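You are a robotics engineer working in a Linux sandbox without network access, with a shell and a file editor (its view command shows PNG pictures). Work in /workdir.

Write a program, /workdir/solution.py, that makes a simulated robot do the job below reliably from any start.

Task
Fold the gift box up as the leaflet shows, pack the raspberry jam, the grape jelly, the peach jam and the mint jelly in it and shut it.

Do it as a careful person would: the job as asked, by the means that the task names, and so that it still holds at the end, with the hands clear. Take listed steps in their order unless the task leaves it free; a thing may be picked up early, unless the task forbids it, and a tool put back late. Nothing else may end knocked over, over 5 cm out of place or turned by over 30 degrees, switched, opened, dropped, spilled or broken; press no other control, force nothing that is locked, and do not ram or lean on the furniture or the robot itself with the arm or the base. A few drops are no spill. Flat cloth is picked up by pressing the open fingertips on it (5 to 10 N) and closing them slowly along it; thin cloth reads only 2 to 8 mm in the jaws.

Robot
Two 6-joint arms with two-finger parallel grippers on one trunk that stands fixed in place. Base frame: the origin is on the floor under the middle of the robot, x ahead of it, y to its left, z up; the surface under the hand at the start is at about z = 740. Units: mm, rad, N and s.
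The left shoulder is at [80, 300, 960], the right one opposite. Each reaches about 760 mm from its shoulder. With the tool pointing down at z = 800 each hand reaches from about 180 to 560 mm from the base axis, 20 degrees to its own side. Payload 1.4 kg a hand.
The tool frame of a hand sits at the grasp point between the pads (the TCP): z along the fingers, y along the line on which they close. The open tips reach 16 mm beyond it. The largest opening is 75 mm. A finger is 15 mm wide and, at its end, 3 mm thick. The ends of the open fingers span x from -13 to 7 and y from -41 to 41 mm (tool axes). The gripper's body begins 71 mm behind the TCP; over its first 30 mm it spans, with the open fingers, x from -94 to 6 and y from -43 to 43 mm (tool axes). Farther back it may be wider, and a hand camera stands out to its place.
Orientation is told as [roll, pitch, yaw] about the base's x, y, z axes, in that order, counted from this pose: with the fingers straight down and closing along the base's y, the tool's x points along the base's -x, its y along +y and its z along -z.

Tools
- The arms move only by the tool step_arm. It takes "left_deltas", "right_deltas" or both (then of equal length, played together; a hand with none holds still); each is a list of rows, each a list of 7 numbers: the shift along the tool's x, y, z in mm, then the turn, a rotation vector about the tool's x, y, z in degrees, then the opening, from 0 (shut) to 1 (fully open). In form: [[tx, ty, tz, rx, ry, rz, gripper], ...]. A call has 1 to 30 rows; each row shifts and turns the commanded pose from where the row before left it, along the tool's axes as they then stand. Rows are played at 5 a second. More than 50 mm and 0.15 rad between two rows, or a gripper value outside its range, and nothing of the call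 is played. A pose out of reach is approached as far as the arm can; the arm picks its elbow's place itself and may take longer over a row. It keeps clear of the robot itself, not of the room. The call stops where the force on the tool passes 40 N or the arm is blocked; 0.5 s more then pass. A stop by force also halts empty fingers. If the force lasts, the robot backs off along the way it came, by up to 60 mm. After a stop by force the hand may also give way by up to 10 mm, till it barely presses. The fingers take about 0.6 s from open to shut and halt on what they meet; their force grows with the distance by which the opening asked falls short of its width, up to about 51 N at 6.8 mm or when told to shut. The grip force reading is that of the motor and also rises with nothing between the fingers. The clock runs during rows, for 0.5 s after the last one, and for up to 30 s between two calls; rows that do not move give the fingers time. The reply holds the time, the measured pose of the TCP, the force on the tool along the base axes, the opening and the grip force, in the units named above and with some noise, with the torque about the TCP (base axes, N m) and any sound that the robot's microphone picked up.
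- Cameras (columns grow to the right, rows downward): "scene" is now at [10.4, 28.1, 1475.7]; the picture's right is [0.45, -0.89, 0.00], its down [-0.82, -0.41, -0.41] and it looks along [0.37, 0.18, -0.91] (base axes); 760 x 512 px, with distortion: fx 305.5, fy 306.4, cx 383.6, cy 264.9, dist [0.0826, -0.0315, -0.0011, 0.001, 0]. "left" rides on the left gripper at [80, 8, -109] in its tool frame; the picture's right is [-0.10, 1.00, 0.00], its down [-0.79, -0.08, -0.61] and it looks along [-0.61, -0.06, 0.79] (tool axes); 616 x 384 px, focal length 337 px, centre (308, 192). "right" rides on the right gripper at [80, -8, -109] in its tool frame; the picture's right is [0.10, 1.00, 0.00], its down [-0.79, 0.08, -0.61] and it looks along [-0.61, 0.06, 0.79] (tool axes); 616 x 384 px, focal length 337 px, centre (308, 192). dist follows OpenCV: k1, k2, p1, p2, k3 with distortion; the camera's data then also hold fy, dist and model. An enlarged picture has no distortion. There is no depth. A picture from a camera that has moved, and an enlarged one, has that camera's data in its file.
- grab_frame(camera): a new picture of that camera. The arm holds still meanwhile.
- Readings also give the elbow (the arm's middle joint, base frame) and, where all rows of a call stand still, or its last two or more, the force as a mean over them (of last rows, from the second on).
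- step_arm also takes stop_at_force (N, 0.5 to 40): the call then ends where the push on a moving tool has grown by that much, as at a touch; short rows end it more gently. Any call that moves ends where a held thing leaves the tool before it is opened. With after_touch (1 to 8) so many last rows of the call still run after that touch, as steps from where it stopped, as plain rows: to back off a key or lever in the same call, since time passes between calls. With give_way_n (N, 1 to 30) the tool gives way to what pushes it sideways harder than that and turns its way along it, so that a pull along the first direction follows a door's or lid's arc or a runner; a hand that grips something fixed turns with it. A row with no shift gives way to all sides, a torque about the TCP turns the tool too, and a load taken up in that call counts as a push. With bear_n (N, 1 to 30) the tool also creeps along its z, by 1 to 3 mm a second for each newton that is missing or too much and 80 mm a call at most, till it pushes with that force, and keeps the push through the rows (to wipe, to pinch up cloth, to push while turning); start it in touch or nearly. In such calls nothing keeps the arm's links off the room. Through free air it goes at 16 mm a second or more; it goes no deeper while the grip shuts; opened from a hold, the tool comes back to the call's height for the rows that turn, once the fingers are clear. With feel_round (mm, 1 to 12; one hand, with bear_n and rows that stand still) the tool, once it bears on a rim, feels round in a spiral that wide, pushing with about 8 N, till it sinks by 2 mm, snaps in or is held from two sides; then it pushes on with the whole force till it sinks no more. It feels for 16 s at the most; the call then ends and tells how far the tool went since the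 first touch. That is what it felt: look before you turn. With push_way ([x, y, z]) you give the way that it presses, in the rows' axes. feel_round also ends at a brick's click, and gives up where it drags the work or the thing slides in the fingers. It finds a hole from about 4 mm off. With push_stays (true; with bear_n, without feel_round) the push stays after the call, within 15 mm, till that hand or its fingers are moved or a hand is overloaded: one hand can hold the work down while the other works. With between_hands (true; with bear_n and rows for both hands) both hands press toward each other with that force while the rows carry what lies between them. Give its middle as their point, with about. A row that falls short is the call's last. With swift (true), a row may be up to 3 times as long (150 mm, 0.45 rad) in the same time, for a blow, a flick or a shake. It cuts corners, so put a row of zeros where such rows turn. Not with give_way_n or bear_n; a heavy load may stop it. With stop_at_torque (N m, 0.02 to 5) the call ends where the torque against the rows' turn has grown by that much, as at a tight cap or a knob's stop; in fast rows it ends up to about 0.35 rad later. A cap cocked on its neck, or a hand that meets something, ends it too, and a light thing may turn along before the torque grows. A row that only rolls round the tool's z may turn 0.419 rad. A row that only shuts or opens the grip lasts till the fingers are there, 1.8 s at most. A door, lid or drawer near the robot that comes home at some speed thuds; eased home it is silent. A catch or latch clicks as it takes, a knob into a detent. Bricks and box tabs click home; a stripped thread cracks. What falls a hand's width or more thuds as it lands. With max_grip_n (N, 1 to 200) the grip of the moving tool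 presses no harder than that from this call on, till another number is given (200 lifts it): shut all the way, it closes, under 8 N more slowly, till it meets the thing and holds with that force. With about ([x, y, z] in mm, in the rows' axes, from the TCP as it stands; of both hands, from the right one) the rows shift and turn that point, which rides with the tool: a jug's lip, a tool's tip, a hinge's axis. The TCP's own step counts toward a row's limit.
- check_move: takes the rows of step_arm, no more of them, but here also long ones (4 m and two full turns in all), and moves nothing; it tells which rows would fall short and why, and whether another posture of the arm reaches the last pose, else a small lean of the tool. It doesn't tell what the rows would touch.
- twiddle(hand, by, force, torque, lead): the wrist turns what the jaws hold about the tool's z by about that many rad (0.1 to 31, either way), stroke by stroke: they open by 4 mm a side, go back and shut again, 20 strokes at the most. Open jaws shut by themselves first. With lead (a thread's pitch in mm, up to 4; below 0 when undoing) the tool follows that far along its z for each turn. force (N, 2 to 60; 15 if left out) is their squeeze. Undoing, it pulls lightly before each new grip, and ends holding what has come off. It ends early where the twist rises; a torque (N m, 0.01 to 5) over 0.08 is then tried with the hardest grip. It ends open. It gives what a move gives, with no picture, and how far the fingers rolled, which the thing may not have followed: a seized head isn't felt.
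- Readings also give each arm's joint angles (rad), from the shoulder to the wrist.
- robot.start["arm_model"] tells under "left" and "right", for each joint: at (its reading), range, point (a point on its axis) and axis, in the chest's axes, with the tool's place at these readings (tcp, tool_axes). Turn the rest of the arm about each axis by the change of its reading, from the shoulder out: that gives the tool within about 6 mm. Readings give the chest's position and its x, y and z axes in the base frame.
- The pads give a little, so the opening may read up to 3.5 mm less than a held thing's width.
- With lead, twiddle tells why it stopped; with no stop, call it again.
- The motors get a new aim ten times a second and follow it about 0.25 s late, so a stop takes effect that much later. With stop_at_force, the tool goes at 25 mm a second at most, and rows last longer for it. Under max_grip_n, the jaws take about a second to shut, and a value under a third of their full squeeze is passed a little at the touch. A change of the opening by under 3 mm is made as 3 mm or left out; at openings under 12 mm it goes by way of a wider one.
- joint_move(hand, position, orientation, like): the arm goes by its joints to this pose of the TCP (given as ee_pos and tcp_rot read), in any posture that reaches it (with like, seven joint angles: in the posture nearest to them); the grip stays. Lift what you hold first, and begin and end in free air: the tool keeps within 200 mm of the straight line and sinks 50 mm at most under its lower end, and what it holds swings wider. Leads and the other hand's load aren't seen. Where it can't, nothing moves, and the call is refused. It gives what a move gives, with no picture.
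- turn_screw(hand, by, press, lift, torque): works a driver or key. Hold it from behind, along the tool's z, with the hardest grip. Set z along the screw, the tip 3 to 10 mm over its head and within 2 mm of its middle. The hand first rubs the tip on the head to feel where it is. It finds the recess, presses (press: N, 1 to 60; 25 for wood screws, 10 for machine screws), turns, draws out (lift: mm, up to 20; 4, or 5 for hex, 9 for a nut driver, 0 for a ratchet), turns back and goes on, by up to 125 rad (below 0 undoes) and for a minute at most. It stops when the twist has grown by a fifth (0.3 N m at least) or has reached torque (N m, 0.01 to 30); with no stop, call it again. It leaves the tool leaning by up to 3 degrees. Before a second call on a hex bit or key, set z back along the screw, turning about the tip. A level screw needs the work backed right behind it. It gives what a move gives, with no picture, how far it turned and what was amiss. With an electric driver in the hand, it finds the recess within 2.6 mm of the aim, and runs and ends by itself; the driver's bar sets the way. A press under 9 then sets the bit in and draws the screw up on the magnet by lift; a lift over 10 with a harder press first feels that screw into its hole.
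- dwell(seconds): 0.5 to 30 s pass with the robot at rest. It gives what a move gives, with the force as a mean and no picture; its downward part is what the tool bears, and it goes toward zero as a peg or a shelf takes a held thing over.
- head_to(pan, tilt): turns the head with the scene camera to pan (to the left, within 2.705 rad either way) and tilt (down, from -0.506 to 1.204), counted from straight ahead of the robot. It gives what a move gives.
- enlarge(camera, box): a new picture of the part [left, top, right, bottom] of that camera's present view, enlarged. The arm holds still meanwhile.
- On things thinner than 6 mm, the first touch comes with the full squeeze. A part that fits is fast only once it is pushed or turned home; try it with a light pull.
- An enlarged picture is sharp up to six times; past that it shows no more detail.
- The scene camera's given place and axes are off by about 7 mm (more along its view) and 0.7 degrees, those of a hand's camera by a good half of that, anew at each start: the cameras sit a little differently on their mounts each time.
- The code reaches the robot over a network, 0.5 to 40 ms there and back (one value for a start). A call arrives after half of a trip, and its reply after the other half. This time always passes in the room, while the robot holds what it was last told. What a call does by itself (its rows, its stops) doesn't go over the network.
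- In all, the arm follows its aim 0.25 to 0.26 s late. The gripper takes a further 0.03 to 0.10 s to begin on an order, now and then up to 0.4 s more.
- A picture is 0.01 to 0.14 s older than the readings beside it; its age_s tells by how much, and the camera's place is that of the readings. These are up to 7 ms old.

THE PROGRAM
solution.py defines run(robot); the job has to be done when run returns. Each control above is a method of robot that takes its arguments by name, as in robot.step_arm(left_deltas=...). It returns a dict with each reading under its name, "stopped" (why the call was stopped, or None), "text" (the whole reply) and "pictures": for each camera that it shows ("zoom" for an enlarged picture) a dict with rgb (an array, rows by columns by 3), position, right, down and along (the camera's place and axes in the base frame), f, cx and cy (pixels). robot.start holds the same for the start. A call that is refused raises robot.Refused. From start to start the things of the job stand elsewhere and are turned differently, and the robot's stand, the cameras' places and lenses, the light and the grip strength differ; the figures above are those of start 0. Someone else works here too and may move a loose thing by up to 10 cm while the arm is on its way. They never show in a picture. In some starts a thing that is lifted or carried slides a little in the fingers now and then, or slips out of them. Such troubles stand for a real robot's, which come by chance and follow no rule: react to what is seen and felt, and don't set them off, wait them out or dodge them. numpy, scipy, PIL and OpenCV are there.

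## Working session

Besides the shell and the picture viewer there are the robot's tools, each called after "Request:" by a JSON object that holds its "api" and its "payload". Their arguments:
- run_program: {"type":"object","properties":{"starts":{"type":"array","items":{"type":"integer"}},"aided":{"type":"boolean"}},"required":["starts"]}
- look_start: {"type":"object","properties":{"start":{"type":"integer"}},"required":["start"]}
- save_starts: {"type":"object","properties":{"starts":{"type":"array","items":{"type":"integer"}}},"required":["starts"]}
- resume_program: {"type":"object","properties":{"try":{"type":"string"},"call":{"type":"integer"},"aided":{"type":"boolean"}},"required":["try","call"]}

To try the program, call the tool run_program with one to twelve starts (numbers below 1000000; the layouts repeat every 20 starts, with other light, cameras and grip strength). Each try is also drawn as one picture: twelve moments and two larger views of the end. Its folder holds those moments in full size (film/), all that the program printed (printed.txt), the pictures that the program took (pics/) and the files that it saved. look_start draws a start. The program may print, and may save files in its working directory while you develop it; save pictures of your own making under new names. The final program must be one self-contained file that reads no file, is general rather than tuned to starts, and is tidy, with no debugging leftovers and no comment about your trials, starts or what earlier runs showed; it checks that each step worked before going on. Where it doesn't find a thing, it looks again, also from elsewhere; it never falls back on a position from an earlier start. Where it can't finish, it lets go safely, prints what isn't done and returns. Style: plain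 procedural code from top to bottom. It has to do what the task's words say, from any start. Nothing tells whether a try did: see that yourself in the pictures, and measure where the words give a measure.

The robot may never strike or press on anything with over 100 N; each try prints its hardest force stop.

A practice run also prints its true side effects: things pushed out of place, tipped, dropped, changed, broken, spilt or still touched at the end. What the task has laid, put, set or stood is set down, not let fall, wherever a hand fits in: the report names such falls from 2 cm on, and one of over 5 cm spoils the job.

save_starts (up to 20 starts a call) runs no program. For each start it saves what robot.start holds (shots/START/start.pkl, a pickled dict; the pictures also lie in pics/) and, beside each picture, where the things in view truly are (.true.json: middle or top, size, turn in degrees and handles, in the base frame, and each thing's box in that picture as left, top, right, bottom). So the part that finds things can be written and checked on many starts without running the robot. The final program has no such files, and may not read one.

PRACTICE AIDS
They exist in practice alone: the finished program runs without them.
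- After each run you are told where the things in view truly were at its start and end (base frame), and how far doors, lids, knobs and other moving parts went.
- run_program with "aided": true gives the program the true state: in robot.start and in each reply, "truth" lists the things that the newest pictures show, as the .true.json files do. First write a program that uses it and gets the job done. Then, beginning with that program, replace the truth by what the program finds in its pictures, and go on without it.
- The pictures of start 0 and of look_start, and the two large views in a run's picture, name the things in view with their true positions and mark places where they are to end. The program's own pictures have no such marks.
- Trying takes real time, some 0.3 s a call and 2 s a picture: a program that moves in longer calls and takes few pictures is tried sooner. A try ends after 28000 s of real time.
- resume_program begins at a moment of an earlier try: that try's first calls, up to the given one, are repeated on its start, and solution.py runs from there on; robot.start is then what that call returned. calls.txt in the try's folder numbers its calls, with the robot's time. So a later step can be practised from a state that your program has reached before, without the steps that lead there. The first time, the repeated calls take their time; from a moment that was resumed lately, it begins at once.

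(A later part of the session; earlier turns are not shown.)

```bash
cd /workdir && cat dev/b_wthings.py dev/c_0box.py dev/c_1way.py dev/c_2jars.py
```

```text
# ---------------------------------------------------------------- the jars and the leaflet in pictures

JAR_HEIGHT = 42.0
JAR_WIDTH = 43.0
# The colour of the ring on each jar's lid, as a share of its label's white.
FLAVOURS = {"raspberry jam": (0.57, 0.17, 0.15), "grape jelly": (0.28, 0.15, 0.17),
            "peach jam": (0.89, 0.58, 0.25), "mint jelly": (0.34, 0.52, 0.23)}


def circle(radius, count=24):
    angles = np.linspace(0, 2 * np.pi, count, endpoint=False)
    return np.reshape(radius, (-1, 1)) * np.c_[np.cos(angles), np.sin(angles), np.zeros(count)]


def colours_at(picture, points):
    pixels = project(picture, picture["at"], points)
    return np.stack([sample(picture["rgb"][..., k].astype(np.float32), pixels) for k in range(3)], -1)


def read_lid(picture, place):
    """The middle of a lid near this place and its ring's colour, or None: a white label in a ring in a gold rim."""
    white = np.percentile(colours_at(picture, place + circle(11)), 75, axis=0) + 1
    radii = np.arange(19.5, 10, -0.25)
    pale = colours_at(picture, place + np.array([circle(radius) for radius in radii]))[..., 2] > 0.6 * white[2]
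    edge = radii[(pale[:-4] & pale[2:-2] & pale[4:]).argmax(0)]
    edge = np.where(np.abs(edge - np.median(edge)) < 2.5, edge, np.median(edge))
    ring, rim = (colours_at(picture, place + circle(edge + beyond)) / white for beyond in (1.8, 4.5))
    golden = np.mean((rim[:, 0] > rim[:, 2] + 0.1) & (rim[:, 1] > rim[:, 2] + 0.03))
    if VERBOSE: log("lid", place[:2], "gold %.2f edge %.1f" % (golden, np.median(edge)), (100 * np.median(ring, axis=0)).round(), white)  # dev
    if golden < 0.65 or np.mean(ring[:, 2] < 0.55) < 0.8 or not 12.5 < np.median(edge) < 17.5:
        return None
    return tuple((place + 2 * circle(edge).mean(0))[:2]), np.median(ring, axis=0)


def spot_lids(picture, middle, size, height=TABLE + JAR_HEIGHT):
    """The jars that stand within a square of the table, as {flavour: (x, y)}."""
    xs, ys = (np.arange(centre - size, centre + size, 1.0) for centre in middle)
    view = from_above(picture, picture["rgb"].min(2).astype(np.float32), xs, ys, height)
    view = cv2.morphologyEx(view, cv2.MORPH_CLOSE, cv2.getStructuringElement(cv2.MORPH_ELLIPSE, (5, 5)))
    radius = np.hypot(*np.mgrid[-21:22, -21:22])
    model = np.where(radius < 21, np.clip(15.3 - radius, 0, 1) - 0.5, 0).astype(np.float32)
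    score = cv2.GaussianBlur(cv2.matchTemplate(view, model, cv2.TM_CCOEFF_NORMED), (0, 0), 0.7)
    peaks = np.argwhere((score > 0.55) & (score == cv2.dilate(score, np.ones((25, 25), np.uint8))) & (view[21:-21, 21:-21] > 20))
    lids = [lid for lid in (read_lid(picture, np.array([xs[row + 21], ys[column + 21], height])) for row, column in peaks) if lid]
    costs = np.array([[np.linalg.norm(ring - colour) for colour in FLAVOURS.values()] for _, ring in lids]).reshape(-1, 4)
    return {list(FLAVOURS)[flavour]: lids[lid][0] for lid, flavour in zip(*linear_sum_assignment(costs))}


def find_jars():
    """Look for the jars that aren't packed yet; if one is missing, also with the head turned and the hands elsewhere."""
    S.jars = {}
    for pan in (0.0, 0.45, -0.45):
        if pan:
            fly({hand: raised(park_pose(hand), 120) for hand in HANDS}, FULL_GAP)
            S.robot.head_to(pan=pan, tilt=HEAD_TILT)
            scene_picture()
        for side in (1, -1):
            picture = scene_picture([[x, side * y, TABLE + 40] for x in (170, 740) for y in (-40, 640)])
            S.jars = {**spot_lids(picture, (450, side * 330), 400), **S.jars}
        S.jars = {name: place for name, place in S.jars.items() if name not in S.packed}
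        if len(S.jars) + len(S.packed) == len(FLAVOURS):
            break
    if pan:
        S.robot.head_to(pan=0.0, tilt=HEAD_TILT)
        scene_picture()
    log("jars", {name[0]: v3(place) for name, place in S.jars.items()})


def spot_leaflet(picture):
    """Points on the leaflet, which leans back on its stand behind the blank; none if it isn't seen."""
    xs, ys = np.arange(S.box[0, 3] + 200, S.box[0, 3] + 480, 3.0), np.arange(-520, 700, 3.0)
    rgb = from_above(picture, picture["rgb"], xs, ys, TABLE + 3).astype(np.float32)
    pale = rgb.min(2) > np.maximum(0.75 * rgb.max(2), 0.62 * np.percentile(rgb.min(2), 97))
    _, labels, stats, _ = cv2.connectedComponentsWithStats(cv2.morphologyEx(np.uint8(pale), cv2.MORPH_CLOSE, np.ones((3, 3))))
    green = from_above(picture, redness(picture), xs, ys, TABLE) < -0.08
    sheet = (stats[labels, cv2.CC_STAT_AREA] > 600) & (labels > 0)
    rows = sheet.argmax(0)
    columns = np.nonzero((rows > 4) & green[rows - 4, np.arange(len(ys))])[0]
    foot, best = np.c_[xs[rows[columns]], ys[columns]], np.zeros((0, 2))
    for slope in np.arange(-0.35, 0.36, 0.02):
        offsets = foot[:, 0] - slope * foot[:, 1]
        agree = (np.abs(offsets[:, None] - offsets) < 4) & (np.abs(foot[:, 1:] - foot[:, 1]) < 430)
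        if len(foot) and agree.sum(1).max() > len(best):
            best = foot[agree[agree.sum(1).argmax()]]
    if len(best) < 40:
        return np.zeros((0, 3))
    slope, offset = np.polyfit(best[:, 1], best[:, 0], 1)
    low, high = np.percentile(best[:, 1], [1, 99])
    return np.array([[offset + slope * y + 0.5 * up, y - slope * 0.5 * up, TABLE + 0.86 * up]
                     for y in np.arange(min(low, high - 430), max(high, low + 430) + 1, 15) for up in range(0, 305, 15)])


# ---------------------------------------------------------------- the box

def mirrored(half):
    return half + [(x, -y) for x, y in half[::-1]]


def spread_over(outline, step=12):
    """Points on the flat blank along an outline and inside it."""
    corners = np.array(outline, np.float32)
    xs, ys = (np.arange(low + step / 2, high, step) for low, high in zip(corners.min(0), corners.max(0)))
    inside = [(x, y) for x in xs for y in ys if cv2.pointPolygonTest(corners, (float(x), float(y)), False) > 0]
    points = np.vstack([along_outline(corners, step)[0], corners, *inside])
    return np.c_[points, np.full(len(points), CARD / 2)]


def make_panels():
    """Each panel's parent, a point and the axis of its crease, and its outline on the flat blank."""
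    notch = [(-95.8, 0.1), (-96.6, 4), (-98.8, 7.4), (-102.2, 9.7), (-106.2, 10.5)]
    corner = [(185.8, 108), (224, 108), (234, 105.5), (241, 99), (244.5, 90), (245, 84)]
    panels = {
        "floor": (None, (0, 0), (1, 0), mirrored([(-41.5, 123.3), (41.5, 123.3)])),
        "front": ("floor", (-41.5, 0), (0, 1), mirrored(notch + [(-106.2, 120), (-41.5, 120)])),
        "back": ("floor", (41.5, 0), (0, -1), mirrored([(41.5, 120), (106.2, 120)])),
        "lid": ("back", (106.2, 0), (0, -1), mirrored([(106.2, 112), (185.8, 112)])),
        "tuck": ("lid", (185.8, 0), (0, -1), mirrored(corner))}
    ear = [(45, 120), (45, 154), (48.8, 157.5), (88.8, 157.5), (104, 132.5), (104.5, 120)]
    wing = [(109, 112), (109, 121.3), (112.5, 131), (120, 143.5), (131, 156), (142.5, 168.5), (160.5, 168.5), (180, 113.3),
            (180, 112)]
    inner = [(39.5, 195.1), (36.3, 258.3), (9, 258.3), (8, 261.3)]
    for hand, side in SIDE.items():
        for name, parent, crease, outline in (
                ("front ear", "front", 120, [(-x, y) for x, y in ear]),
                ("back ear", "back", 120, ear),
                ("wing", "lid", 112, wing),
                ("outer", "floor", 123.3, [(-43.3, 123.3), (-43.3, 188.3), (43.3, 188.3), (43.3, 123.3)]),
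                ("top", hand + " outer", 188.3, [(-39.5, 188.3), (-39.5, 195.1), (39.5, 195.1), (39.5, 188.3)]),
                ("inner", hand + " top", 195.1, inner + [(-x, y) for x, y in inner[::-1]])):
            panels[hand + " " + name] = (parent, (0, side * crease), (side, 0), [(x, side * y) for x, y in outline])
    return {name: SimpleNamespace(parent=parent, point=np.r_[point, CARD / 2], axis=np.r_[axis, 0.0],
                                  outline=np.array(outline, float), grid=spread_over(outline))
            for name, (parent, point, axis, outline) in panels.items()}


PANELS = make_panels()


def panel_frames(angles):
    """For each panel, the pose that takes its points from the flat blank to the box folded by these angles."""
    frames = {None: np.eye(4)}
    for name, panel in PANELS.items():
        axes = turn(panel.axis * np.radians(angles.get(name, 0)))
        frames[name] = frames[panel.parent] @ pose(axes, panel.point - axes @ panel.point)
    return frames


def tool_axes(yaw=0, lean_y=0, lean_x=0):
    """Fingers down, turned by yaw, then leant so that the tips point toward the box's +y and +x by these angles."""
    return rot_x(lean_y) @ rot_y(-lean_x) @ rot_z(yaw) @ DOWN


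def at(axes, place, point=TIP):
    """The pose with these axes that puts a point of the tool at a place, all in the box's frame."""
    return S.box @ pose(axes, np.asarray(place, float) - axes @ np.asarray(point, float))


# ---------------------------------------------------------------- ways through free air

# The hand as balls (x, y, z, radius in the tool's frame); a finger's y counts from its pad.
HAND_BALLS = np.array([[-20, 20, -72, 30], [-20, -20, -72, 30], [-68, 20, -72, 30], [-68, -20, -72, 30],
                       [-44, 0, -115, 34], [-44, 0, -160, 40], [80, 0, -120, 28], [30, 0, -126, 14]], float)
FINGER_BALLS = np.array([[0, 1, 10, 8], [-6, 3, -6, 13], [-14, 5, -24, 20], [-22, 9, -46, 26], [-62, 10, -52, 24]], float)
MARGIN = 22.0
DETOURS = [None, (0, 0), (50, 0), (0, 90), (110, 0), (50, 90), (180, 0), (110, 90), (0, 180), (110, 180)]


def arm_balls(hand, frame, gap, joints):
    """Middles and radii of balls that cover the hand, the wrist and the forearm."""
    tool, points, axes = chain(S.arms[hand], joints)
    finger = FINGER_BALLS + [0, gap / 2, 0, 0]
    balls = np.vstack([HAND_BALLS, finger, finger * [1, -1, 1, 1]])
    limb = [points[4] - 40 * axes[4], points[4], *np.linspace(points[3], points[2], 6)]
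    return (np.vstack([carry(frame, balls[:, :3]), carry(frame @ inverse(tool), limb)]),
            np.r_[balls[:, 3], 38, 40, [44] * 6])


def obstacles():
    """Points on the leaflet, on the box and on the jars that stand outside it."""
    points = [[0, 0, 0], S.leaflet]
    if S.box is not None:
        frames = panel_frames(S.angles)
        points += [carry(S.box @ frames[name], panel.grid) for name, panel in PANELS.items()]
    points += [circle(JAR_WIDTH / 2, 12) + [x, y, TABLE + z] for x, y in S.jars.values() for z in (20, JAR_HEIGHT)]
    return np.vstack(points)


def ease(hand, joints):
    """How far (rad) the arm is from its limits, and its elbow from folding onto the trunk."""
    limits = S.arms[hand].limits
    return min(np.min(joints - limits[:, 0]), np.min(limits[:, 1] - joints), 2.5 - joints[2])


def reach(hand, frame):
    """The joints for a pose, and their ease, which is negative where the arm can't get there."""
    joints, miss = joints_for(S.arms[hand], frame, S.arms[hand].zero * [0, 1, 1, 1, 1, 0])
    return joints, ease(hand, joints) - miss / 10


def detour(hand, target, way):
    """Poses to the target, a row apart: straight, or by way of points that lie higher and farther out."""
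    arm = S.arms[hand]
    start, end = arm.aim[:3, 3], target[:3, 3]
    final = reach(hand, target)[0]
    shares = np.linspace(0, 1, 13)[:, None]
    axes = [true_pose(arm, joints)[:3, :3] for joints in arm.joints + shares * (final - arm.joints)]
    axes[0], axes[-1] = arm.aim[:3, :3], target[:3, :3]
    places = start + shares * (end - start)
    if way is not None:
        places = places + [0, SIDE[hand] * way[1], 0]
        places[:, 2] = max(start[2], end[2]) + way[0]
    fine = [arm.aim] + [pose(*pair) for pair in zip(axes, places)] + [target]
    lengths = np.cumsum([0] + [max(np.divide(apart(a, b), (42, 7.5))) + 1e-9 for a, b in zip(fine, fine[1:])])
    marks = np.interp(np.linspace(0, lengths[-1], int(lengths[-1]) + 2)[1:-1], lengths, np.arange(len(fine)))
    return [between(fine[int(mark)], fine[int(mark) + 1], mark % 1) for mark in marks] + [target]


def swing(hand, target, gap, things):
    """Rows along the shortest of a few ways that keeps clear of the things, or else along the clearest."""
    arm, best = S.arms[hand], (np.inf, None)
    for way in DETOURS:
        frames, joints, cost = detour(hand, target, way), arm.joints, 0.0
        for frame in frames[:-1]:
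            joints, miss = joints_for(arm, frame, joints)
            middles, radii = arm_balls(hand, frame, max(gap, arm.gap), joints)
            if arm.load:
                middles, radii = np.vstack([middles, carry(frame, TIP)]), np.r_[radii, 36]
            room = np.minimum(things.query(middles)[0], middles[:, 2] - TABLE) - radii
            cost += max(MARGIN - room.min(), 0) ** 2 + 20 * max(miss - 1, 0) + 2000 * max(-ease(hand, joints), 0)
        best = min(best, (cost + 8 * len(frames), frames), key=lambda pair: pair[0])
        if cost < 30:
            break
    if best[0] - 8 * len(best[1]) > 400: log("tight way", hand, best[0], len(best[1]))  # dev
    return [(frame, gap, np.zeros(6)) for frame in best[1]]


def fly(targets, gap=None):
    """Take hands through free air to their targets {hand: pose}."""
    paths = {}
    for hand, target in targets.items():
        points = [obstacles()]
        if other(hand) not in targets:
            middles, radii = arm_balls(other(hand), tool_now(other(hand)), FULL_GAP, read_joints(other(hand)))
            points += [middles + radii[:, None] * way for way in np.vstack([np.eye(3), -np.eye(3)])]
        paths[hand] = swing(hand, target, S.arms[hand].gap if gap is None else gap, cKDTree(np.vstack(points)))
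    play(paths)
    for hand in targets:
        if apart(S.arms[hand].sent, read_pose(hand))[0] > 4:
            take_stock(hand)
            go(hand, targets[hand])


def let_go():
    """Drop all pushes, open the hands a little, draw them back along their fingers and park them."""
    for hand in HANDS:
        take_stock(hand)
        here = tool_now(hand, True)
        if here[2, 3] < TABLE + 205:
            for station in (here, to(gap=min(gap_now(hand) + 20, FULL_GAP)), to(backed(here, 70), pace=12)):
                with suppress(Trouble):
                    go(hand, station, max_grip_n=200)
        S.arms[hand].load = None
    for hand in HANDS:
        with suppress(Trouble):
            park(hand)


# ---------------------------------------------------------------- handling the jars

PACK_LEAN = 40
JAR_SQUEEZE = 25
# For each jar in turn: where along the box it is lowered in, and where it is then set down.
SLOTS = [(58, 75), (8, 27), (-40, -18), (-71, -68)]
# What the blank and the hands need of the table (x from, x to, y from, y to) round the flat and the standing box.
FLAT_ROOM = [(-170, 285, -215, 215), (-85, 135, -305, 320), (125, 315, -305, 0)]
STANDING_ROOM = [(-200, 188, -300, 300), (-200, 116, -435, 435)]


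def jar_grip(place, yaw, lean):
    """The pose that holds a jar standing at a place of the table."""
    axes = tool_axes(0, 0, lean)
    return flat_pose(place[0], place[1], yaw) @ pose(axes, [lean / 10, 0, 29] - axes @ TIP)


def best_grips(hand, name, places, leans):
    """Poses of one yaw and lean that hold the jar at each of these places, with the most ease and room."""
    jars = S.jars
    S.jars = {each: place for each, place in jars.items() if each != name}
    things = cKDTree(obstacles())
    S.jars = jars

    def merit(grip):
        joints, margin = reach(hand, grip)
        middles, radii = arm_balls(hand, grip, FULL_GAP, joints)
        room = (things.query(middles)[0] - radii).min()
        return min(margin, reach(hand, raised(grip, 60))[1], room / 60, 0.4) - 0.001 * abs(yaw_of(grip @ pose(DOWN)))

    return max(([jar_grip(place, yaw, lean) for place in places] for yaw in range(-90, 91, 15) for lean in leans),
               key=lambda grips: min(merit(grip) for grip in grips))


def sight_jar(hand, name):
    """Check a jar's place with the hand's camera. Returns how far it stands from where it was thought to be."""
    before = S.jars[name]
    seen = spot_lids(hand_picture(hand), before, 150)
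    log("sight", name[0], v3(before), v3(seen[name]) if name in seen else None)
    if name not in seen:
        raise Trouble("the " + name + " isn't where it was")
    S.jars[name] = seen[name]
    return np.subtract(seen[name], before)


def pick_jar(hand, name, leans, goal=None):
    """Go to a jar, keeping it in sight, and take hold of it. Returns the grip."""
    for _ in range(4):
        grip = best_grips(hand, name, [S.jars[name]] + ([goal] if goal else []), leans)[0]
        fly({hand: raised(backed(grip, 30), 40)}, FULL_GAP)
        shift = sight_jar(hand, name)
        if np.linalg.norm(shift) > 15:
            continue
        grip = pose(place=[*shift, 0]) @ grip
        go(hand, to(raised(backed(grip, 15), 18), pace=15))
        shift = sight_jar(hand, name)
        if np.linalg.norm(shift) < 6:
            break
        go(hand, raised(grip, 60))
    else:
        raise Trouble("the " + name + " doesn't stay in place")
    grip = pose(place=[*shift, 0]) @ grip
    go(hand, to(raised(grip, -2), pace=10))
    go(hand, to(gap=0), max_grip_n=JAR_SQUEEZE)
    st(hand, "jar")
    if not 36 < gap_now(hand) < 47:
        raise Trouble("the " + name + " isn't in the hand")
    del S.jars[name]
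    S.arms[hand].load = name
    return grip


def release_jar(hand, gap):
    if gap_now(hand) < 30:
        raise Trouble("the " + S.arms[hand].load + " slipped out of the hand")
    S.arms[hand].load = None
    go(hand, to(gap=gap), to(), max_grip_n=200)


def in_the_way(places, flat_goal):
    """Which of these places the blank or the hands will need."""
    points = np.c_[places, np.full(len(places), TABLE)]
    needed = np.zeros(len(points), bool)
    for frame, zones in ((flat_goal, FLAT_ROOM), (STANDING_POSE, STANDING_ROOM)):
        x, y, _ = carry(inverse(frame), points).T
        for x0, x1, y0, y1 in zones:
            needed |= (x0 < x) & (x < x1) & (y0 < y) & (y < y1)
    blank = np.vstack([panel.grid for panel in PANELS.values()])
    swept = np.vstack([carry(between(S.box, flat_goal, share), blank) for share in np.linspace(0, 1, 12)])
    return needed | (cKDTree(swept).query(points)[0] < JAR_WIDTH / 2 + 14)


def free_place(hand, name, flat_goal):
    """The nearest place of bare table where this jar is out of the way, and whether it can go there at table height."""
    start = np.array(S.jars[name])
    others = np.array([place for each, place in S.jars.items() if each != name] + [(0, 0)])
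    places = np.array([(x, SIDE[hand] * y) for x in range(300, 621, 10) for y in range(220, 521, 10)], float)
    rings = np.c_[places, np.full(len(places), TABLE)][:, None] + np.vstack([circle(20, 8), circle(42, 16)])
    bare = sample(redness(S.wide), project(S.wide, S.wide["at"], rings)) < -0.04
    usable = (bare | (np.linalg.norm(rings[..., :2] - start, axis=2) < 65)).all(1)
    for shift in circle(12, 6):
        usable &= ~in_the_way(places + shift[:2], flat_goal)
    usable &= cKDTree(others).query(places)[0] > 90
    usable &= cKDTree(np.vstack([S.leaflet, [0, 0, 0]])[:, :2]).query(places)[0] > 80
    ways = start + np.linspace(0.15, 1, 18)[:, None, None] * (places - start)
    clear = cKDTree(others).query(ways)[0].min(0) > 62
    costs = np.linalg.norm(places - start, axis=1) + 150 * ~clear + 0.6 * np.abs(places[:, 0] - 500)
    if not usable.any():
        raise Trouble("there is no room to stand the " + name + " aside")
    best = np.where(usable, costs, np.inf).argmin()
    return tuple(places[best]), clear[best]


def jars_in_the_way(flat_goal):
    names = sorted(S.jars, key=lambda name: -np.hypot(S.jars[name][0] - 300, S.jars[name][1]))
    return [name for name in names if in_the_way([S.jars[name]], flat_goal)[0]]


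def stand_aside(name, flat_goal):
    hand = "left" if S.jars[name][1] > 0 else "right"
    goal, clear = free_place(hand, name, flat_goal)
    log("aside", name[0], v3(S.jars[name]), v3(goal), clear)
    place, grip = S.jars[name], pick_jar(hand, name, (0, 20, 40), goal)
    middle = carry(grip, TIP)
    there = pose(place=[*(goal - middle[:2]), 0]) @ grip
    height = 10 if clear and np.linalg.norm(middle[:2] - place) < 20 else 58
    go(hand, to(raised(grip, height), pace=15), to(raised(there, height), pace=20), to(raised(there, 6), pace=15),
       to(raised(there, -2), pace=4))
    release_jar(hand, FULL_GAP)
    S.jars[name] = goal
    go(hand, to(raised(there, 30), pace=12), raised(there, 70))


def pack_jar(name):
    lower, y = SLOTS[len(S.packed)]
    hand = "left" if S.jars[name][1] > 0 else "right"
    axes = tool_axes(0, 0, PACK_LEAN)
    grip = pick_jar(hand, name, [PACK_LEAN])
    go(hand, to(raised(grip, 60), pace=20))
    fly({hand: at(axes, (-30, lower, 112))})
    go(hand, at(axes, (-6, lower, 108)), at(axes, (6, lower, 76)), to(at(axes, (12, lower, 37)), pace=12))
    go(hand, to(at(axes, (12, y, 36)), pace=8), to(at(axes, (12, y, 30)), pace=4))
    st(hand, "set")
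    release_jar(hand, 47)
    go(hand, to(at(axes, (6, y, 60)), pace=12), at(axes, (-20, y, 100)))


def see_packed():
    """Note which jars stand in the box."""
    picture = scene_picture(carry(S.box, [[x, y, 45] for x in (-70, 70) for y in (-150, 150)]))
    seen = spot_lids(picture, S.box[:2, 3], 150, TABLE + CARD + JAR_HEIGHT)
    inside = {name: carry(inverse(S.box), [*place, TABLE]) for name, place in seen.items()}
    log("packed", {name[0]: v3(place[:2]) for name, place in inside.items()})
    S.packed = [name for name, (x, y, _) in inside.items() if abs(x) < 30 and abs(y) < 100]
```

```bash
cd /workdir && cat dev/c_3fold.py dev/c_5lid.py
```

```text
# ---------------------------------------------------------------- folding the walls

STANDING_POSE = flat_pose(400, 0, 0)


def pad_end(finger, gap, x=0.0):
    """The end of the pad of the finger on the tool's +y (1) or -y (-1) side."""
    return np.array([x, finger * gap / 2, TIP_Z])


def round_crease(name, angle, reach, off, y):
    """A point so far from the front or back wall's crease and so far off its outer face, with the wall at that angle."""
    way = np.sign(PANELS[name].point[0])
    return carry(panel_frames({name: angle})[name], [way * (41.5 + reach), y, -off])


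def follow(hand, stations, most=20.0, pace=12.0):
    """Push through stations, asking at each for as much more as the hand trails, till the force has grown by the most."""
    before = felt(hand)
    for station in stations:
        station.bias = trail(hand)
        go(hand, station, pace=pace)
        st(hand, " f", station.point)
        if np.linalg.norm(felt(hand) - before) > most:
            log("FOLLOW ENDED")
            return


def press_down(hand, frame, force, gap=FULL_GAP, point=TIP):
    """From above, set the fingertips on the card and press it to the table."""
    go(hand, to(raised(frame, 7), gap), to(raised(frame, -2), pace=4))
    go(hand, to(frame, push=[0, 0, -force], point=point))
    st(hand, "press")


def lift_off(hand, height=90):
    here = tool_now(hand, True)
    go(hand, here, to(raised(here, 15), pace=10), raised(here, height))


def flat_goal():
    """Where the blank is to be folded: straight ahead, about as far as it lies now, and short of the leaflet."""
    foot = S.leaflet[np.abs(S.leaflet[:, 1]) < 140, 0].min(initial=1000)
    return flat_pose(max(min(np.clip(S.box[0, 3], 320, 380), foot - 265), 300), 0, 0)


def drag_blank(goal):
    """Press the blank with the fingertips of both hands and slide it."""
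    def drag_grip(hand):
        side = SIDE[hand]
        grips = [at(tool_axes(-25 * side), (x, y * side, CARD)) for x, y in ((20, 140), (75, 125), (-5, 175), (-5, 232))]
        return max(grips, key=lambda grip: min(0.25, *(reach(hand, raised(move @ grip, height))[1] for height in (0, 55)
                                                       for move in (np.eye(4), goal @ inverse(S.box)))))

    grips = {hand: drag_grip(hand) for hand in HANDS}
    fly({hand: raised(grips[hand], 50) for hand in HANDS}, 30)
    both(lambda hand: [raised(grips[hand], 7), to(raised(grips[hand], -2), pace=4), to(grips[hand], push=[0, 0, -7])])
    for hand in HANDS: st(hand, "drag")  # dev
    ends = {hand: goal @ inverse(S.box) @ grips[hand] for hand in HANDS}
    both(lambda hand: [to(ends[hand], push=[0, 0, -7])], pace=12)
    both(lambda hand: [to(ends[hand], bias=trail(hand))])
    S.box = goal
    for hand in HANDS: st(hand, "dragged")  # dev
    here = {hand: tool_now(hand, True) for hand in HANDS}
    both(lambda hand: [here[hand], to(raised(here[hand], 15), pace=8), raised(here[hand], 60)])


def astride(hand, tilt, gap, x=-35.5, z=CARD, push=None, share=1.0, asked=None):
    """A station with one fingertip on the floor just behind the front crease and the other toward the wall's edge."""
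    side = SIDE[hand]
    frame = at(rot_y(tilt) @ tool_axes(-90 * side, -10 * side), (x, 108 * side, z), pad_end(side, gap, 6))
    return to(frame, gap if asked is None else asked, push, pad_end(side * share, gap, 6))


def prise_front_wall(force):
    """Both hands pinch the front wall from its edge to the floor and tilt, which lifts the edge."""
    down = [0, 0, -force]
    both(lambda hand: [astride(hand, -2, FULL_GAP, z=40), astride(hand, -2, FULL_GAP, z=8)], max_grip_n=200)
    both(lambda hand: [astride(hand, -2, FULL_GAP, z=0)], pace=4)
    both(lambda hand: [astride(hand, -2, FULL_GAP, push=down, share=0.4)])
    both(lambda hand: [astride(hand, -2, 70, push=down, share=0.4, asked=0)], max_grip_n=12)
    held = {hand: gap_now(hand) for hand in HANDS}
    for hand in HANDS: st(hand, "grip", pad_end(SIDE[hand], held[hand], 6))  # dev
    for tilt, squeeze in ((8, 3.2), (16, 3.2), (28, 6.3), (38, 6.3)):
        for hand in HANDS:
            S.arms[hand].gap = held[hand] - squeeze
        both(lambda hand: [astride(hand, tilt, held[hand] - squeeze + 3, -35.5 - 0.7 * (squeeze - 3), push=[2, 0, -force],
                                   asked=held[hand] - squeeze)], 12, 4, max_grip_n=200)
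        for hand in HANDS: st(hand, "tilt %d" % tilt, pad_end(SIDE[hand], gap_now(hand), 6))  # dev


def let_front_wall_go(hand):
    return [astride(hand, 38, 65, -38, push=[0, 0, -8], asked=FULL_GAP), astride(hand, 38, FULL_GAP, -36, 8)]


def fold_front_wall():
    hand, holder = "right", "left"
    fly({each: astride(each, -2, FULL_GAP, z=50).frame for each in HANDS}, FULL_GAP)
    snap("astride", (60, 60), (-60, 0))
    prise_front_wall(22)
    both(lambda each: let_front_wall_go(each) + [astride(each, 20, FULL_GAP, z=40)])
    prise_front_wall(18)
    go(hand, *let_front_wall_go(hand), astride(hand, 0, FULL_GAP, -38, 8), astride(hand, 0, FULL_GAP, -38, push=[0, 0, -8]))
    for gap in (55, 42, 30):
        go(hand, astride(hand, 0, gap, -38, push=[0, 0, -12]))
    st(hand, "30")
    go(holder, *let_front_wall_go(holder), astride(holder, 20, FULL_GAP, -30, 100))
    hold = at(tool_axes(-20, 0, 15), (75, 70, CARD))
    fly({holder: raised(hold, 90)}, FULL_GAP)
    press_down(holder, hold, 22)
    axes, point = tool_axes(90, 10), pad_end(1, 30)

    def station(angle):
        return to(at(axes, round_crease("front", angle, 52, 0, -90), point), point=point)

    go(hand, at(axes, (-72, -100, 8), point), at(axes, (-72, -90, 48), point))
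    follow(hand, [station(angle) for angle in (75, 90, 105, 118, 130, 140, 143)])
    S.robot.dwell(seconds=4)
    go(hand, *[station(angle) for angle in (125, 105, 85, 65)], at(axes, (-75, -90, 95), point), pace=14)
    lift_off(holder)
    S.angles["front"] = 80


def grip_front_wall(hand, y, lean=0):
    """Take the standing front wall by its faces."""
    angle = S.angles["front"]
    axes = rot_y(angle - 90) @ tool_axes(-90 * SIDE[hand], -lean * SIDE[hand])
    grip = at(axes, round_crease("front", angle, 30, -CARD / 2, y), (0, 0, 0))
    fly({hand: backed(grip, 75)}, 30)
    go(hand, to(grip, pace=15), to(gap=0), max_grip_n=200)
    st(hand, "grip")
    return grip


def tipped(grip, hand, tilt):
    """The grip with the box tipped about that hand's end, which lifts the other end."""
    edge = np.array([0, 150 * SIDE[hand], 0])
    return S.box @ pose(place=edge) @ pose(rot_x(-tilt * SIDE[hand])) @ pose(place=-edge) @ inverse(S.box) @ grip


def leave_front_wall(hand, grip):
    go(hand, to(grip, pace=8), to(gap=30), backed(grip, 70), max_grip_n=200)


def hold_floor(hand, y):
    axes = tool_axes(0, 0, 28)
    fly({hand: at(axes, (-5, y, 90))}, FULL_GAP)
    press_down(hand, at(axes, (5, y, CARD)), 18)


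def back_station(angle, lean, y):
    """The shut fingertips behind the tuck flap, with back wall, lid and flap raised as one."""
    lean_x, length = np.interp(angle, [75, 130], [15, -15]), np.interp(angle, [100, 135], [165, 135])
    return to(at(tool_axes(0, lean, lean_x), round_crease("back", angle, length, 2, y)))


def fold_back_wall():
    """The left hand tips the blank so that the right one gets under it, and then holds it down."""
    hand, holder = "right", "left"
    if S.angles.get("back", 0) < 25:
        axes = tool_axes(0, 52, 26)
        fly({hand: at(axes, (205, -135, 60))}, 0)
        grip = grip_front_wall(holder, 50)
        go(holder, to(tipped(grip, holder, 8), pace=6))
        go(hand, at(axes, (207, -130, 5)), to(at(axes, (207, -82, 4)), pace=10))
        st(hand, "under")
        leave_front_wall(holder, grip)
        hold_floor(holder, -10)
        follow(hand, [back_station(*step) for step in ((12, 68, -82), (22, 80, -80), (35, 82, -74), (50, 82, -72), (62, 80, -72),
                                                       (70, 77, -72))], pace=15)
        snap("up")
        go(hand, back_station(50, 82, -72), back_station(30, 82, -72))
        lift_off(holder)
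        S.angles["back"] = 35
    else:
        angle = min(S.angles["back"] - 10, 40)
        fly({hand: back_station(angle, 82, -170).frame}, 0)
        go(hand, back_station(angle, 82, -72))
    hold = at(tool_axes(), (10, 234, CARD))
    fly({holder: raised(hold, 90)}, 40)
    press_down(holder, hold, 22, 40)
    follow(hand, [back_station(*step) for step in ((45, 82, -72), (60, 80, -70), (74, 75, -70), (90, 62, -60), (105, 52, -50),
                                                   (120, 50, -45), (132, 50, -45), (142, 50, -45), (142, 50, -45))], pace=15)
    snap("over")
    S.robot.dwell(seconds=4)
    go(hand, *[back_station(*step) for step in ((125, 50, -45), (105, 52, -50), (85, 60, -60), (64, 60, -80), (64, 60, -200))],
       pace=18)
    lift_off(holder)
    S.angles["back"] = 78


def slide_box(goal):
    hand = "left" if S.box[1, 3] > 0 else "right"
    grip = goal @ inverse(S.box) @ grip_front_wall(hand, 30 * SIDE[hand])
    go(hand, to(grip, pace=15))
    S.box = goal
    leave_front_wall(hand, grip)


# The fingertips' way round an ear's crease: the ear's angle, lean toward the middle, lean toward the lid, distance off the card.
EAR_PATHS = {
    "front": [(-25, 40, 10, 6), (0, 40, 10, 6), (30, 40, 10, 6), (60, 40, 10, 5), (90, 42, 10, 2), (115, 45, 10, 3),
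              (135, 45, 10, 5), (150, 45, 10, 5), (150, 45, 10, 5)],
    "back": [(-25, 52, 5, 6), (0, 52, 5, 6), (30, 50, 10, 6), (60, 48, 25, 4), (90, 45, 35, 2), (115, 42, 35, 2),
             (135, 40, 35, 2), (150, 40, 35, 2), (150, 40, 35, 2)]}


def ear_station(hand, wall, angle, lean_y, lean_x, off):
    side, name = SIDE[hand], hand + " " + wall + " ear"
    frame = panel_frames({**S.angles, name: angle})[name]
    spot = carry(frame, [np.sign(PANELS[wall].point[0]) * 63.5, side * 148, -off])
    return to(at(tool_axes(0, -side * lean_y, lean_x), spot), 0)


def open_ears(hand):
    return [wall for wall in ("front", "back") if S.angles.get(hand + " " + wall + " ear", 0) < 60]


def fold_ears(hand):
    hold_floor(other(hand), 0)
    for wall in open_ears(hand):
        stations = [ear_station(hand, wall, *step) for step in EAR_PATHS[wall]]
        fly({hand: backed(stations[0].frame, 100)}, 0)
        go(hand, stations[0])
        snap("ear", (70, 70), (0, 120 * SIDE[hand]))
        follow(hand, stations[1:])
        S.robot.dwell(seconds=3)
        go(hand, *[station.frame for station in stations[-3:2:-1]], pace=15)
        go(hand, backed(stations[3].frame, 130))
        S.angles[hand + " " + wall + " ear"] = 85
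    lift_off(other(hand))


# The inner fingertip's way over a side wall: x, y, z, lean toward the middle, lean toward the lid, gap.
ROLL_PATH = [(0, 236, 30, 52, 10, 0), (0, 220, 67, 60, 10, 0), (0, 192, 96, 62, 15, 0), (0, 155, 115, 58, 20, 0),
             (0, 122, 119, 50, 30, 66), (10, 92, 111, 38, 35, 68), (12, 74, 92, 28, 35, 68), (12, 68, 70, 18, 35, 64),
             (12, 70, 55, 15, 35, 59), (12, 75, 41, 12, 35, 53), (12, 84, 27, 8, 35, 43), (12, 93, 18, 3, 35, 33)]


def roll_station(hand, x, y, z, lean_y, lean_x, gap):
    side = SIDE[hand]
    point = pad_end(-side, gap)
    return to(at(tool_axes(0, -side * lean_y, lean_x), (x, side * y, z), point), gap, point=point)


def click_tab(hand):
    """Pinch the rolled wall and draw its inner half down, till the tab clicks into the floor. Tells whether it did."""
    def pinch(z):
        return to(roll_station(hand, 10, 114, z, 0, 35, 10).frame, 0)

    go(hand, roll_station(hand, 10, 98, 32, 0, 35, 26), roll_station(hand, 10, 106, 34, 0, 35, 18))
    for squeeze in (20, 35, 200):
        go(hand, pinch(34), max_grip_n=squeeze)
        for z in (28, 22, 16, 10):
            if "click" not in S.heard:
                go(hand, pinch(z), pace=4)
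                st(hand, "drag")
        go(hand, tool_now(hand, True))
        if "click" in S.heard:
            return True
        go(hand, pinch(34), max_grip_n=4)
    return False


def roll_side(hand):
    """The other hand tips the box by its front wall; this one lifts the side flap and rolls it over the ears."""
    side, holder = SIDE[hand], other(hand)
    axes = tool_axes(0, -side * 52, 10)
    fly({hand: at(axes, (0, side * 285, 60))}, 0)
    grip = grip_front_wall(holder, -side * 40, 15)
    go(holder, to(tipped(grip, holder, 6), pace=6))
    go(hand, at(axes, (0, side * 280, 5)), to(at(axes, (0, side * 240, 4)), pace=10))
    snap("under", (60, 90), (0, side * 160))
    go(holder, to(grip, pace=6))
    grip = S.box @ panel_frames({"front": 90 - S.angles["front"]})["front"] @ inverse(S.box) @ grip
    go(holder, to(grip, pace=6), to(grip, push=[0, 0, -6], point=(0, 0, 0)))
    st(holder, "hold")
    S.heard = ""
    follow(hand, [roll_station(hand, *step) for step in ROLL_PATH], most=30)
    clicked = click_tab(hand)
    log("clicked", clicked)
    go(hand, to(gap=30), max_grip_n=200)
    go(hand, backed(S.arms[hand].aim, 90))
    leave_front_wall(holder, grip)
    S.angles.update({"front": 90, hand + " outer": 90, hand + " top": 83, hand + " inner": 97})


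def lock_back_wall():
    """Push the back wall upright, which takes its ears all the way into the side walls."""
    hand, holder = "right", "left"
    grip = grip_front_wall(holder, 30, 20)
    go(holder, to(grip, push=[0, 0, -6], point=(0, 0, 0)))
    behind = S.angles["back"] - 14
    fly({hand: back_station(behind, 60, -200).frame}, 0)
    go(hand, back_station(behind, 60, -80))
    snap("behind", (50, 50), (40, 0))
    follow(hand, [back_station(angle, 60, -60) for angle in (70, 78, 84, 88) if angle > behind])
    go(hand, back_station(78, 60, -60), back_station(70, 60, -80), back_station(70, 60, -200))
    leave_front_wall(holder, grip)
    S.angles["back"] = 90


# ---------------------------------------------------------------- the lid

def flap_station(axes, name, angle, spot, lid=0, slack=0):
    """The front fingertip on a spot of one of the lid's flaps, and the other finger behind the lid."""
    frames = panel_frames({"back": 90, "lid": lid, name: angle})
    tip = carry(frames[name], [*spot, 0])
    depth = carry(inverse(frames["lid"]), tip)[2] / abs(frames["lid"][:3, 2] @ axes[:, 1])
    gap = min(depth + slack, FULL_GAP)
    point = pad_end(-np.sign(axes[0, 1]), gap, 3)
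    return to(at(axes, tip, point), gap, point=point)


def tuck_station(hand, tuck, slack, reach, lid, tilt=0):
    side = SIDE[hand]
    axes = rot_y(-tilt) @ tool_axes(-90 * side, -30 * side)
    return flap_station(axes, "tuck", tuck, (185.8 + reach, 10 * side), lid, slack)


def wing_station(hand, wing, slack):
    side = SIDE[hand]
    return flap_station(tool_axes(-90 * side, -62 * side), hand + " wing", wing, (149, side * 154), 0, slack)


def tuck_grip(hand, y, lean, tuck=0, lid=0, pitch=None, gap=CARD):
    """The pose that has the back fingertip on the tuck flap, with the fingers along the flap unless a pitch is given."""
    side = SIDE[hand]
    spot = carry(panel_frames({"back": 90, "lid": lid, "tuck": tuck})["tuck"], [185.8 + 39, y * side, 0])
    axes = rot_y(-(lid + tuck if pitch is None else pitch)) @ tool_axes(-90 * side, -lean * side)
    return at(axes, spot, pad_end(side, gap))


def hold_tuck(hand, y, lean):
    """Pinch the upright tuck flap and press the box to the table by it."""
    grip = tuck_grip(hand, y, lean)
    fly({hand: backed(grip, 40)}, 60)
    go(hand, to(grip, pace=15), to(gap=0), max_grip_n=200)
    go(hand, to(grip, push=[0, 0, -10]))
    st(hand, "tuck held")


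def fold_wing(hand):
    """With the box held by the other hand, sweep a wing forward and squeeze it toward the lid."""
    holder = other(hand)
    hold_tuck(holder, 20, 28)
    first = wing_station(hand, -22, FULL_GAP).frame
    fly({hand: backed(first, 45)}, FULL_GAP)
    go(hand, first)
    snap("wing", (60, 70), (20, 120 * SIDE[hand]))
    steps = [(angle, FULL_GAP) for angle in (5, 35, 65, 95)] + [(118, 20), (125, 2), (140, 0), (150, 0), (157, 0)]
    follow(hand, [wing_station(hand, *step) for step in steps])
    S.robot.dwell(seconds=3)
    last = wing_station(hand, 85, FULL_GAP)
    go(hand, wing_station(hand, 135, 0), wing_station(hand, 115, 15), last, pace=15)
    go(hand, backed(last.frame, 50))
    S.angles[hand + " wing"] = 92
    grip = tool_now(holder, True)
    go(holder, grip, to(gap=50), backed(grip, 45))


def fold_tuck():
    """Bend the tuck flap forward in a pinch, and then on with the back fingertip."""
    hand, y, lean = "left", -55, 40

    def station(tuck, pitch, gap, push=None):
        return to(tuck_grip(hand, y, lean, tuck, 3, pitch, gap), gap, push, pad_end(SIDE[hand], gap))

    hold_tuck(hand, y, lean)
    snap("tuck", (60, 60), (20, 60))
    for tuck in (20, 40, 58, 72):
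        go(hand, to(tuck_grip(hand, y, lean, tuck, 3), push=[1.5, 0, -8]), pace=12)
        st(hand, "rot")
    for step in ((76, 74, 13), (86, 70, 18), (96, 66, 24), (106, 64, 30), (116, 64, 36)):
        go(hand, station(*step, [2.5, 0, -8]), pace=8)
        st(hand, "on", pad_end(SIDE[hand], step[2]))
    S.robot.dwell(seconds=2)
    go(hand, station(95, 64, 36), station(75, 64, 36), station(58, 60, 36), pace=12)
    go(hand, backed(station(58, 60, 36).frame, 45))
    S.angles["tuck"] = 60


def lid_station(hand, lid, tilt, gap):
    """The back fingertip on the lid."""
    side = SIDE[hand]
    point = pad_end(side, gap, 3)
    spot = carry(panel_frames({"back": 90, "lid": lid})["lid"], [106.2 + 58, 10 * side, 0])
    return to(at(rot_y(-tilt) @ tool_axes(-90 * side, -30 * side), spot, point), gap, point=point)


def shut_lid():
    """Squeeze the tuck flap toward the lid, lead it in behind the front wall and press the lid home."""
    hand = "left"
    first = tuck_station(hand, S.angles["tuck"] - 10, FULL_GAP, 46, 2)
    fly({hand: backed(first.frame, 40)}, FULL_GAP)
    go(hand, first)
    snap("lid", (60, 60), (0, -80))
    follow(hand, [tuck_station(hand, *step) for step in ((75, FULL_GAP, 46, 3), (98, FULL_GAP, 44, 4), (114, 12, 41, 4),
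                                                         (120, 0, 38, 6))], most=30)
    follow(hand, [tuck_station(hand, 120, 0, 38 - lid / 6, lid, 0.55 * lid) for lid in (12, 16, 22, 30, 38, 45, 51, 57, 62)], most=30)
    follow(hand, [tuck_station(hand, *step) for step in ((117, 0, 26, 67, 35), (114, 0, 23, 72, 35))], most=15)
    follow(hand, [lid_station(hand, *step) for step in ((73, 30, 45), (77, 22, 75), (83, 16, 75), (88, 12, 75), (91, 12, 75),
                                                        (93, 12, 75))], most=22)
    S.robot.dwell(seconds=2)
    lift_off(hand)
    S.angles.update(lid=90, tuck=90)
```

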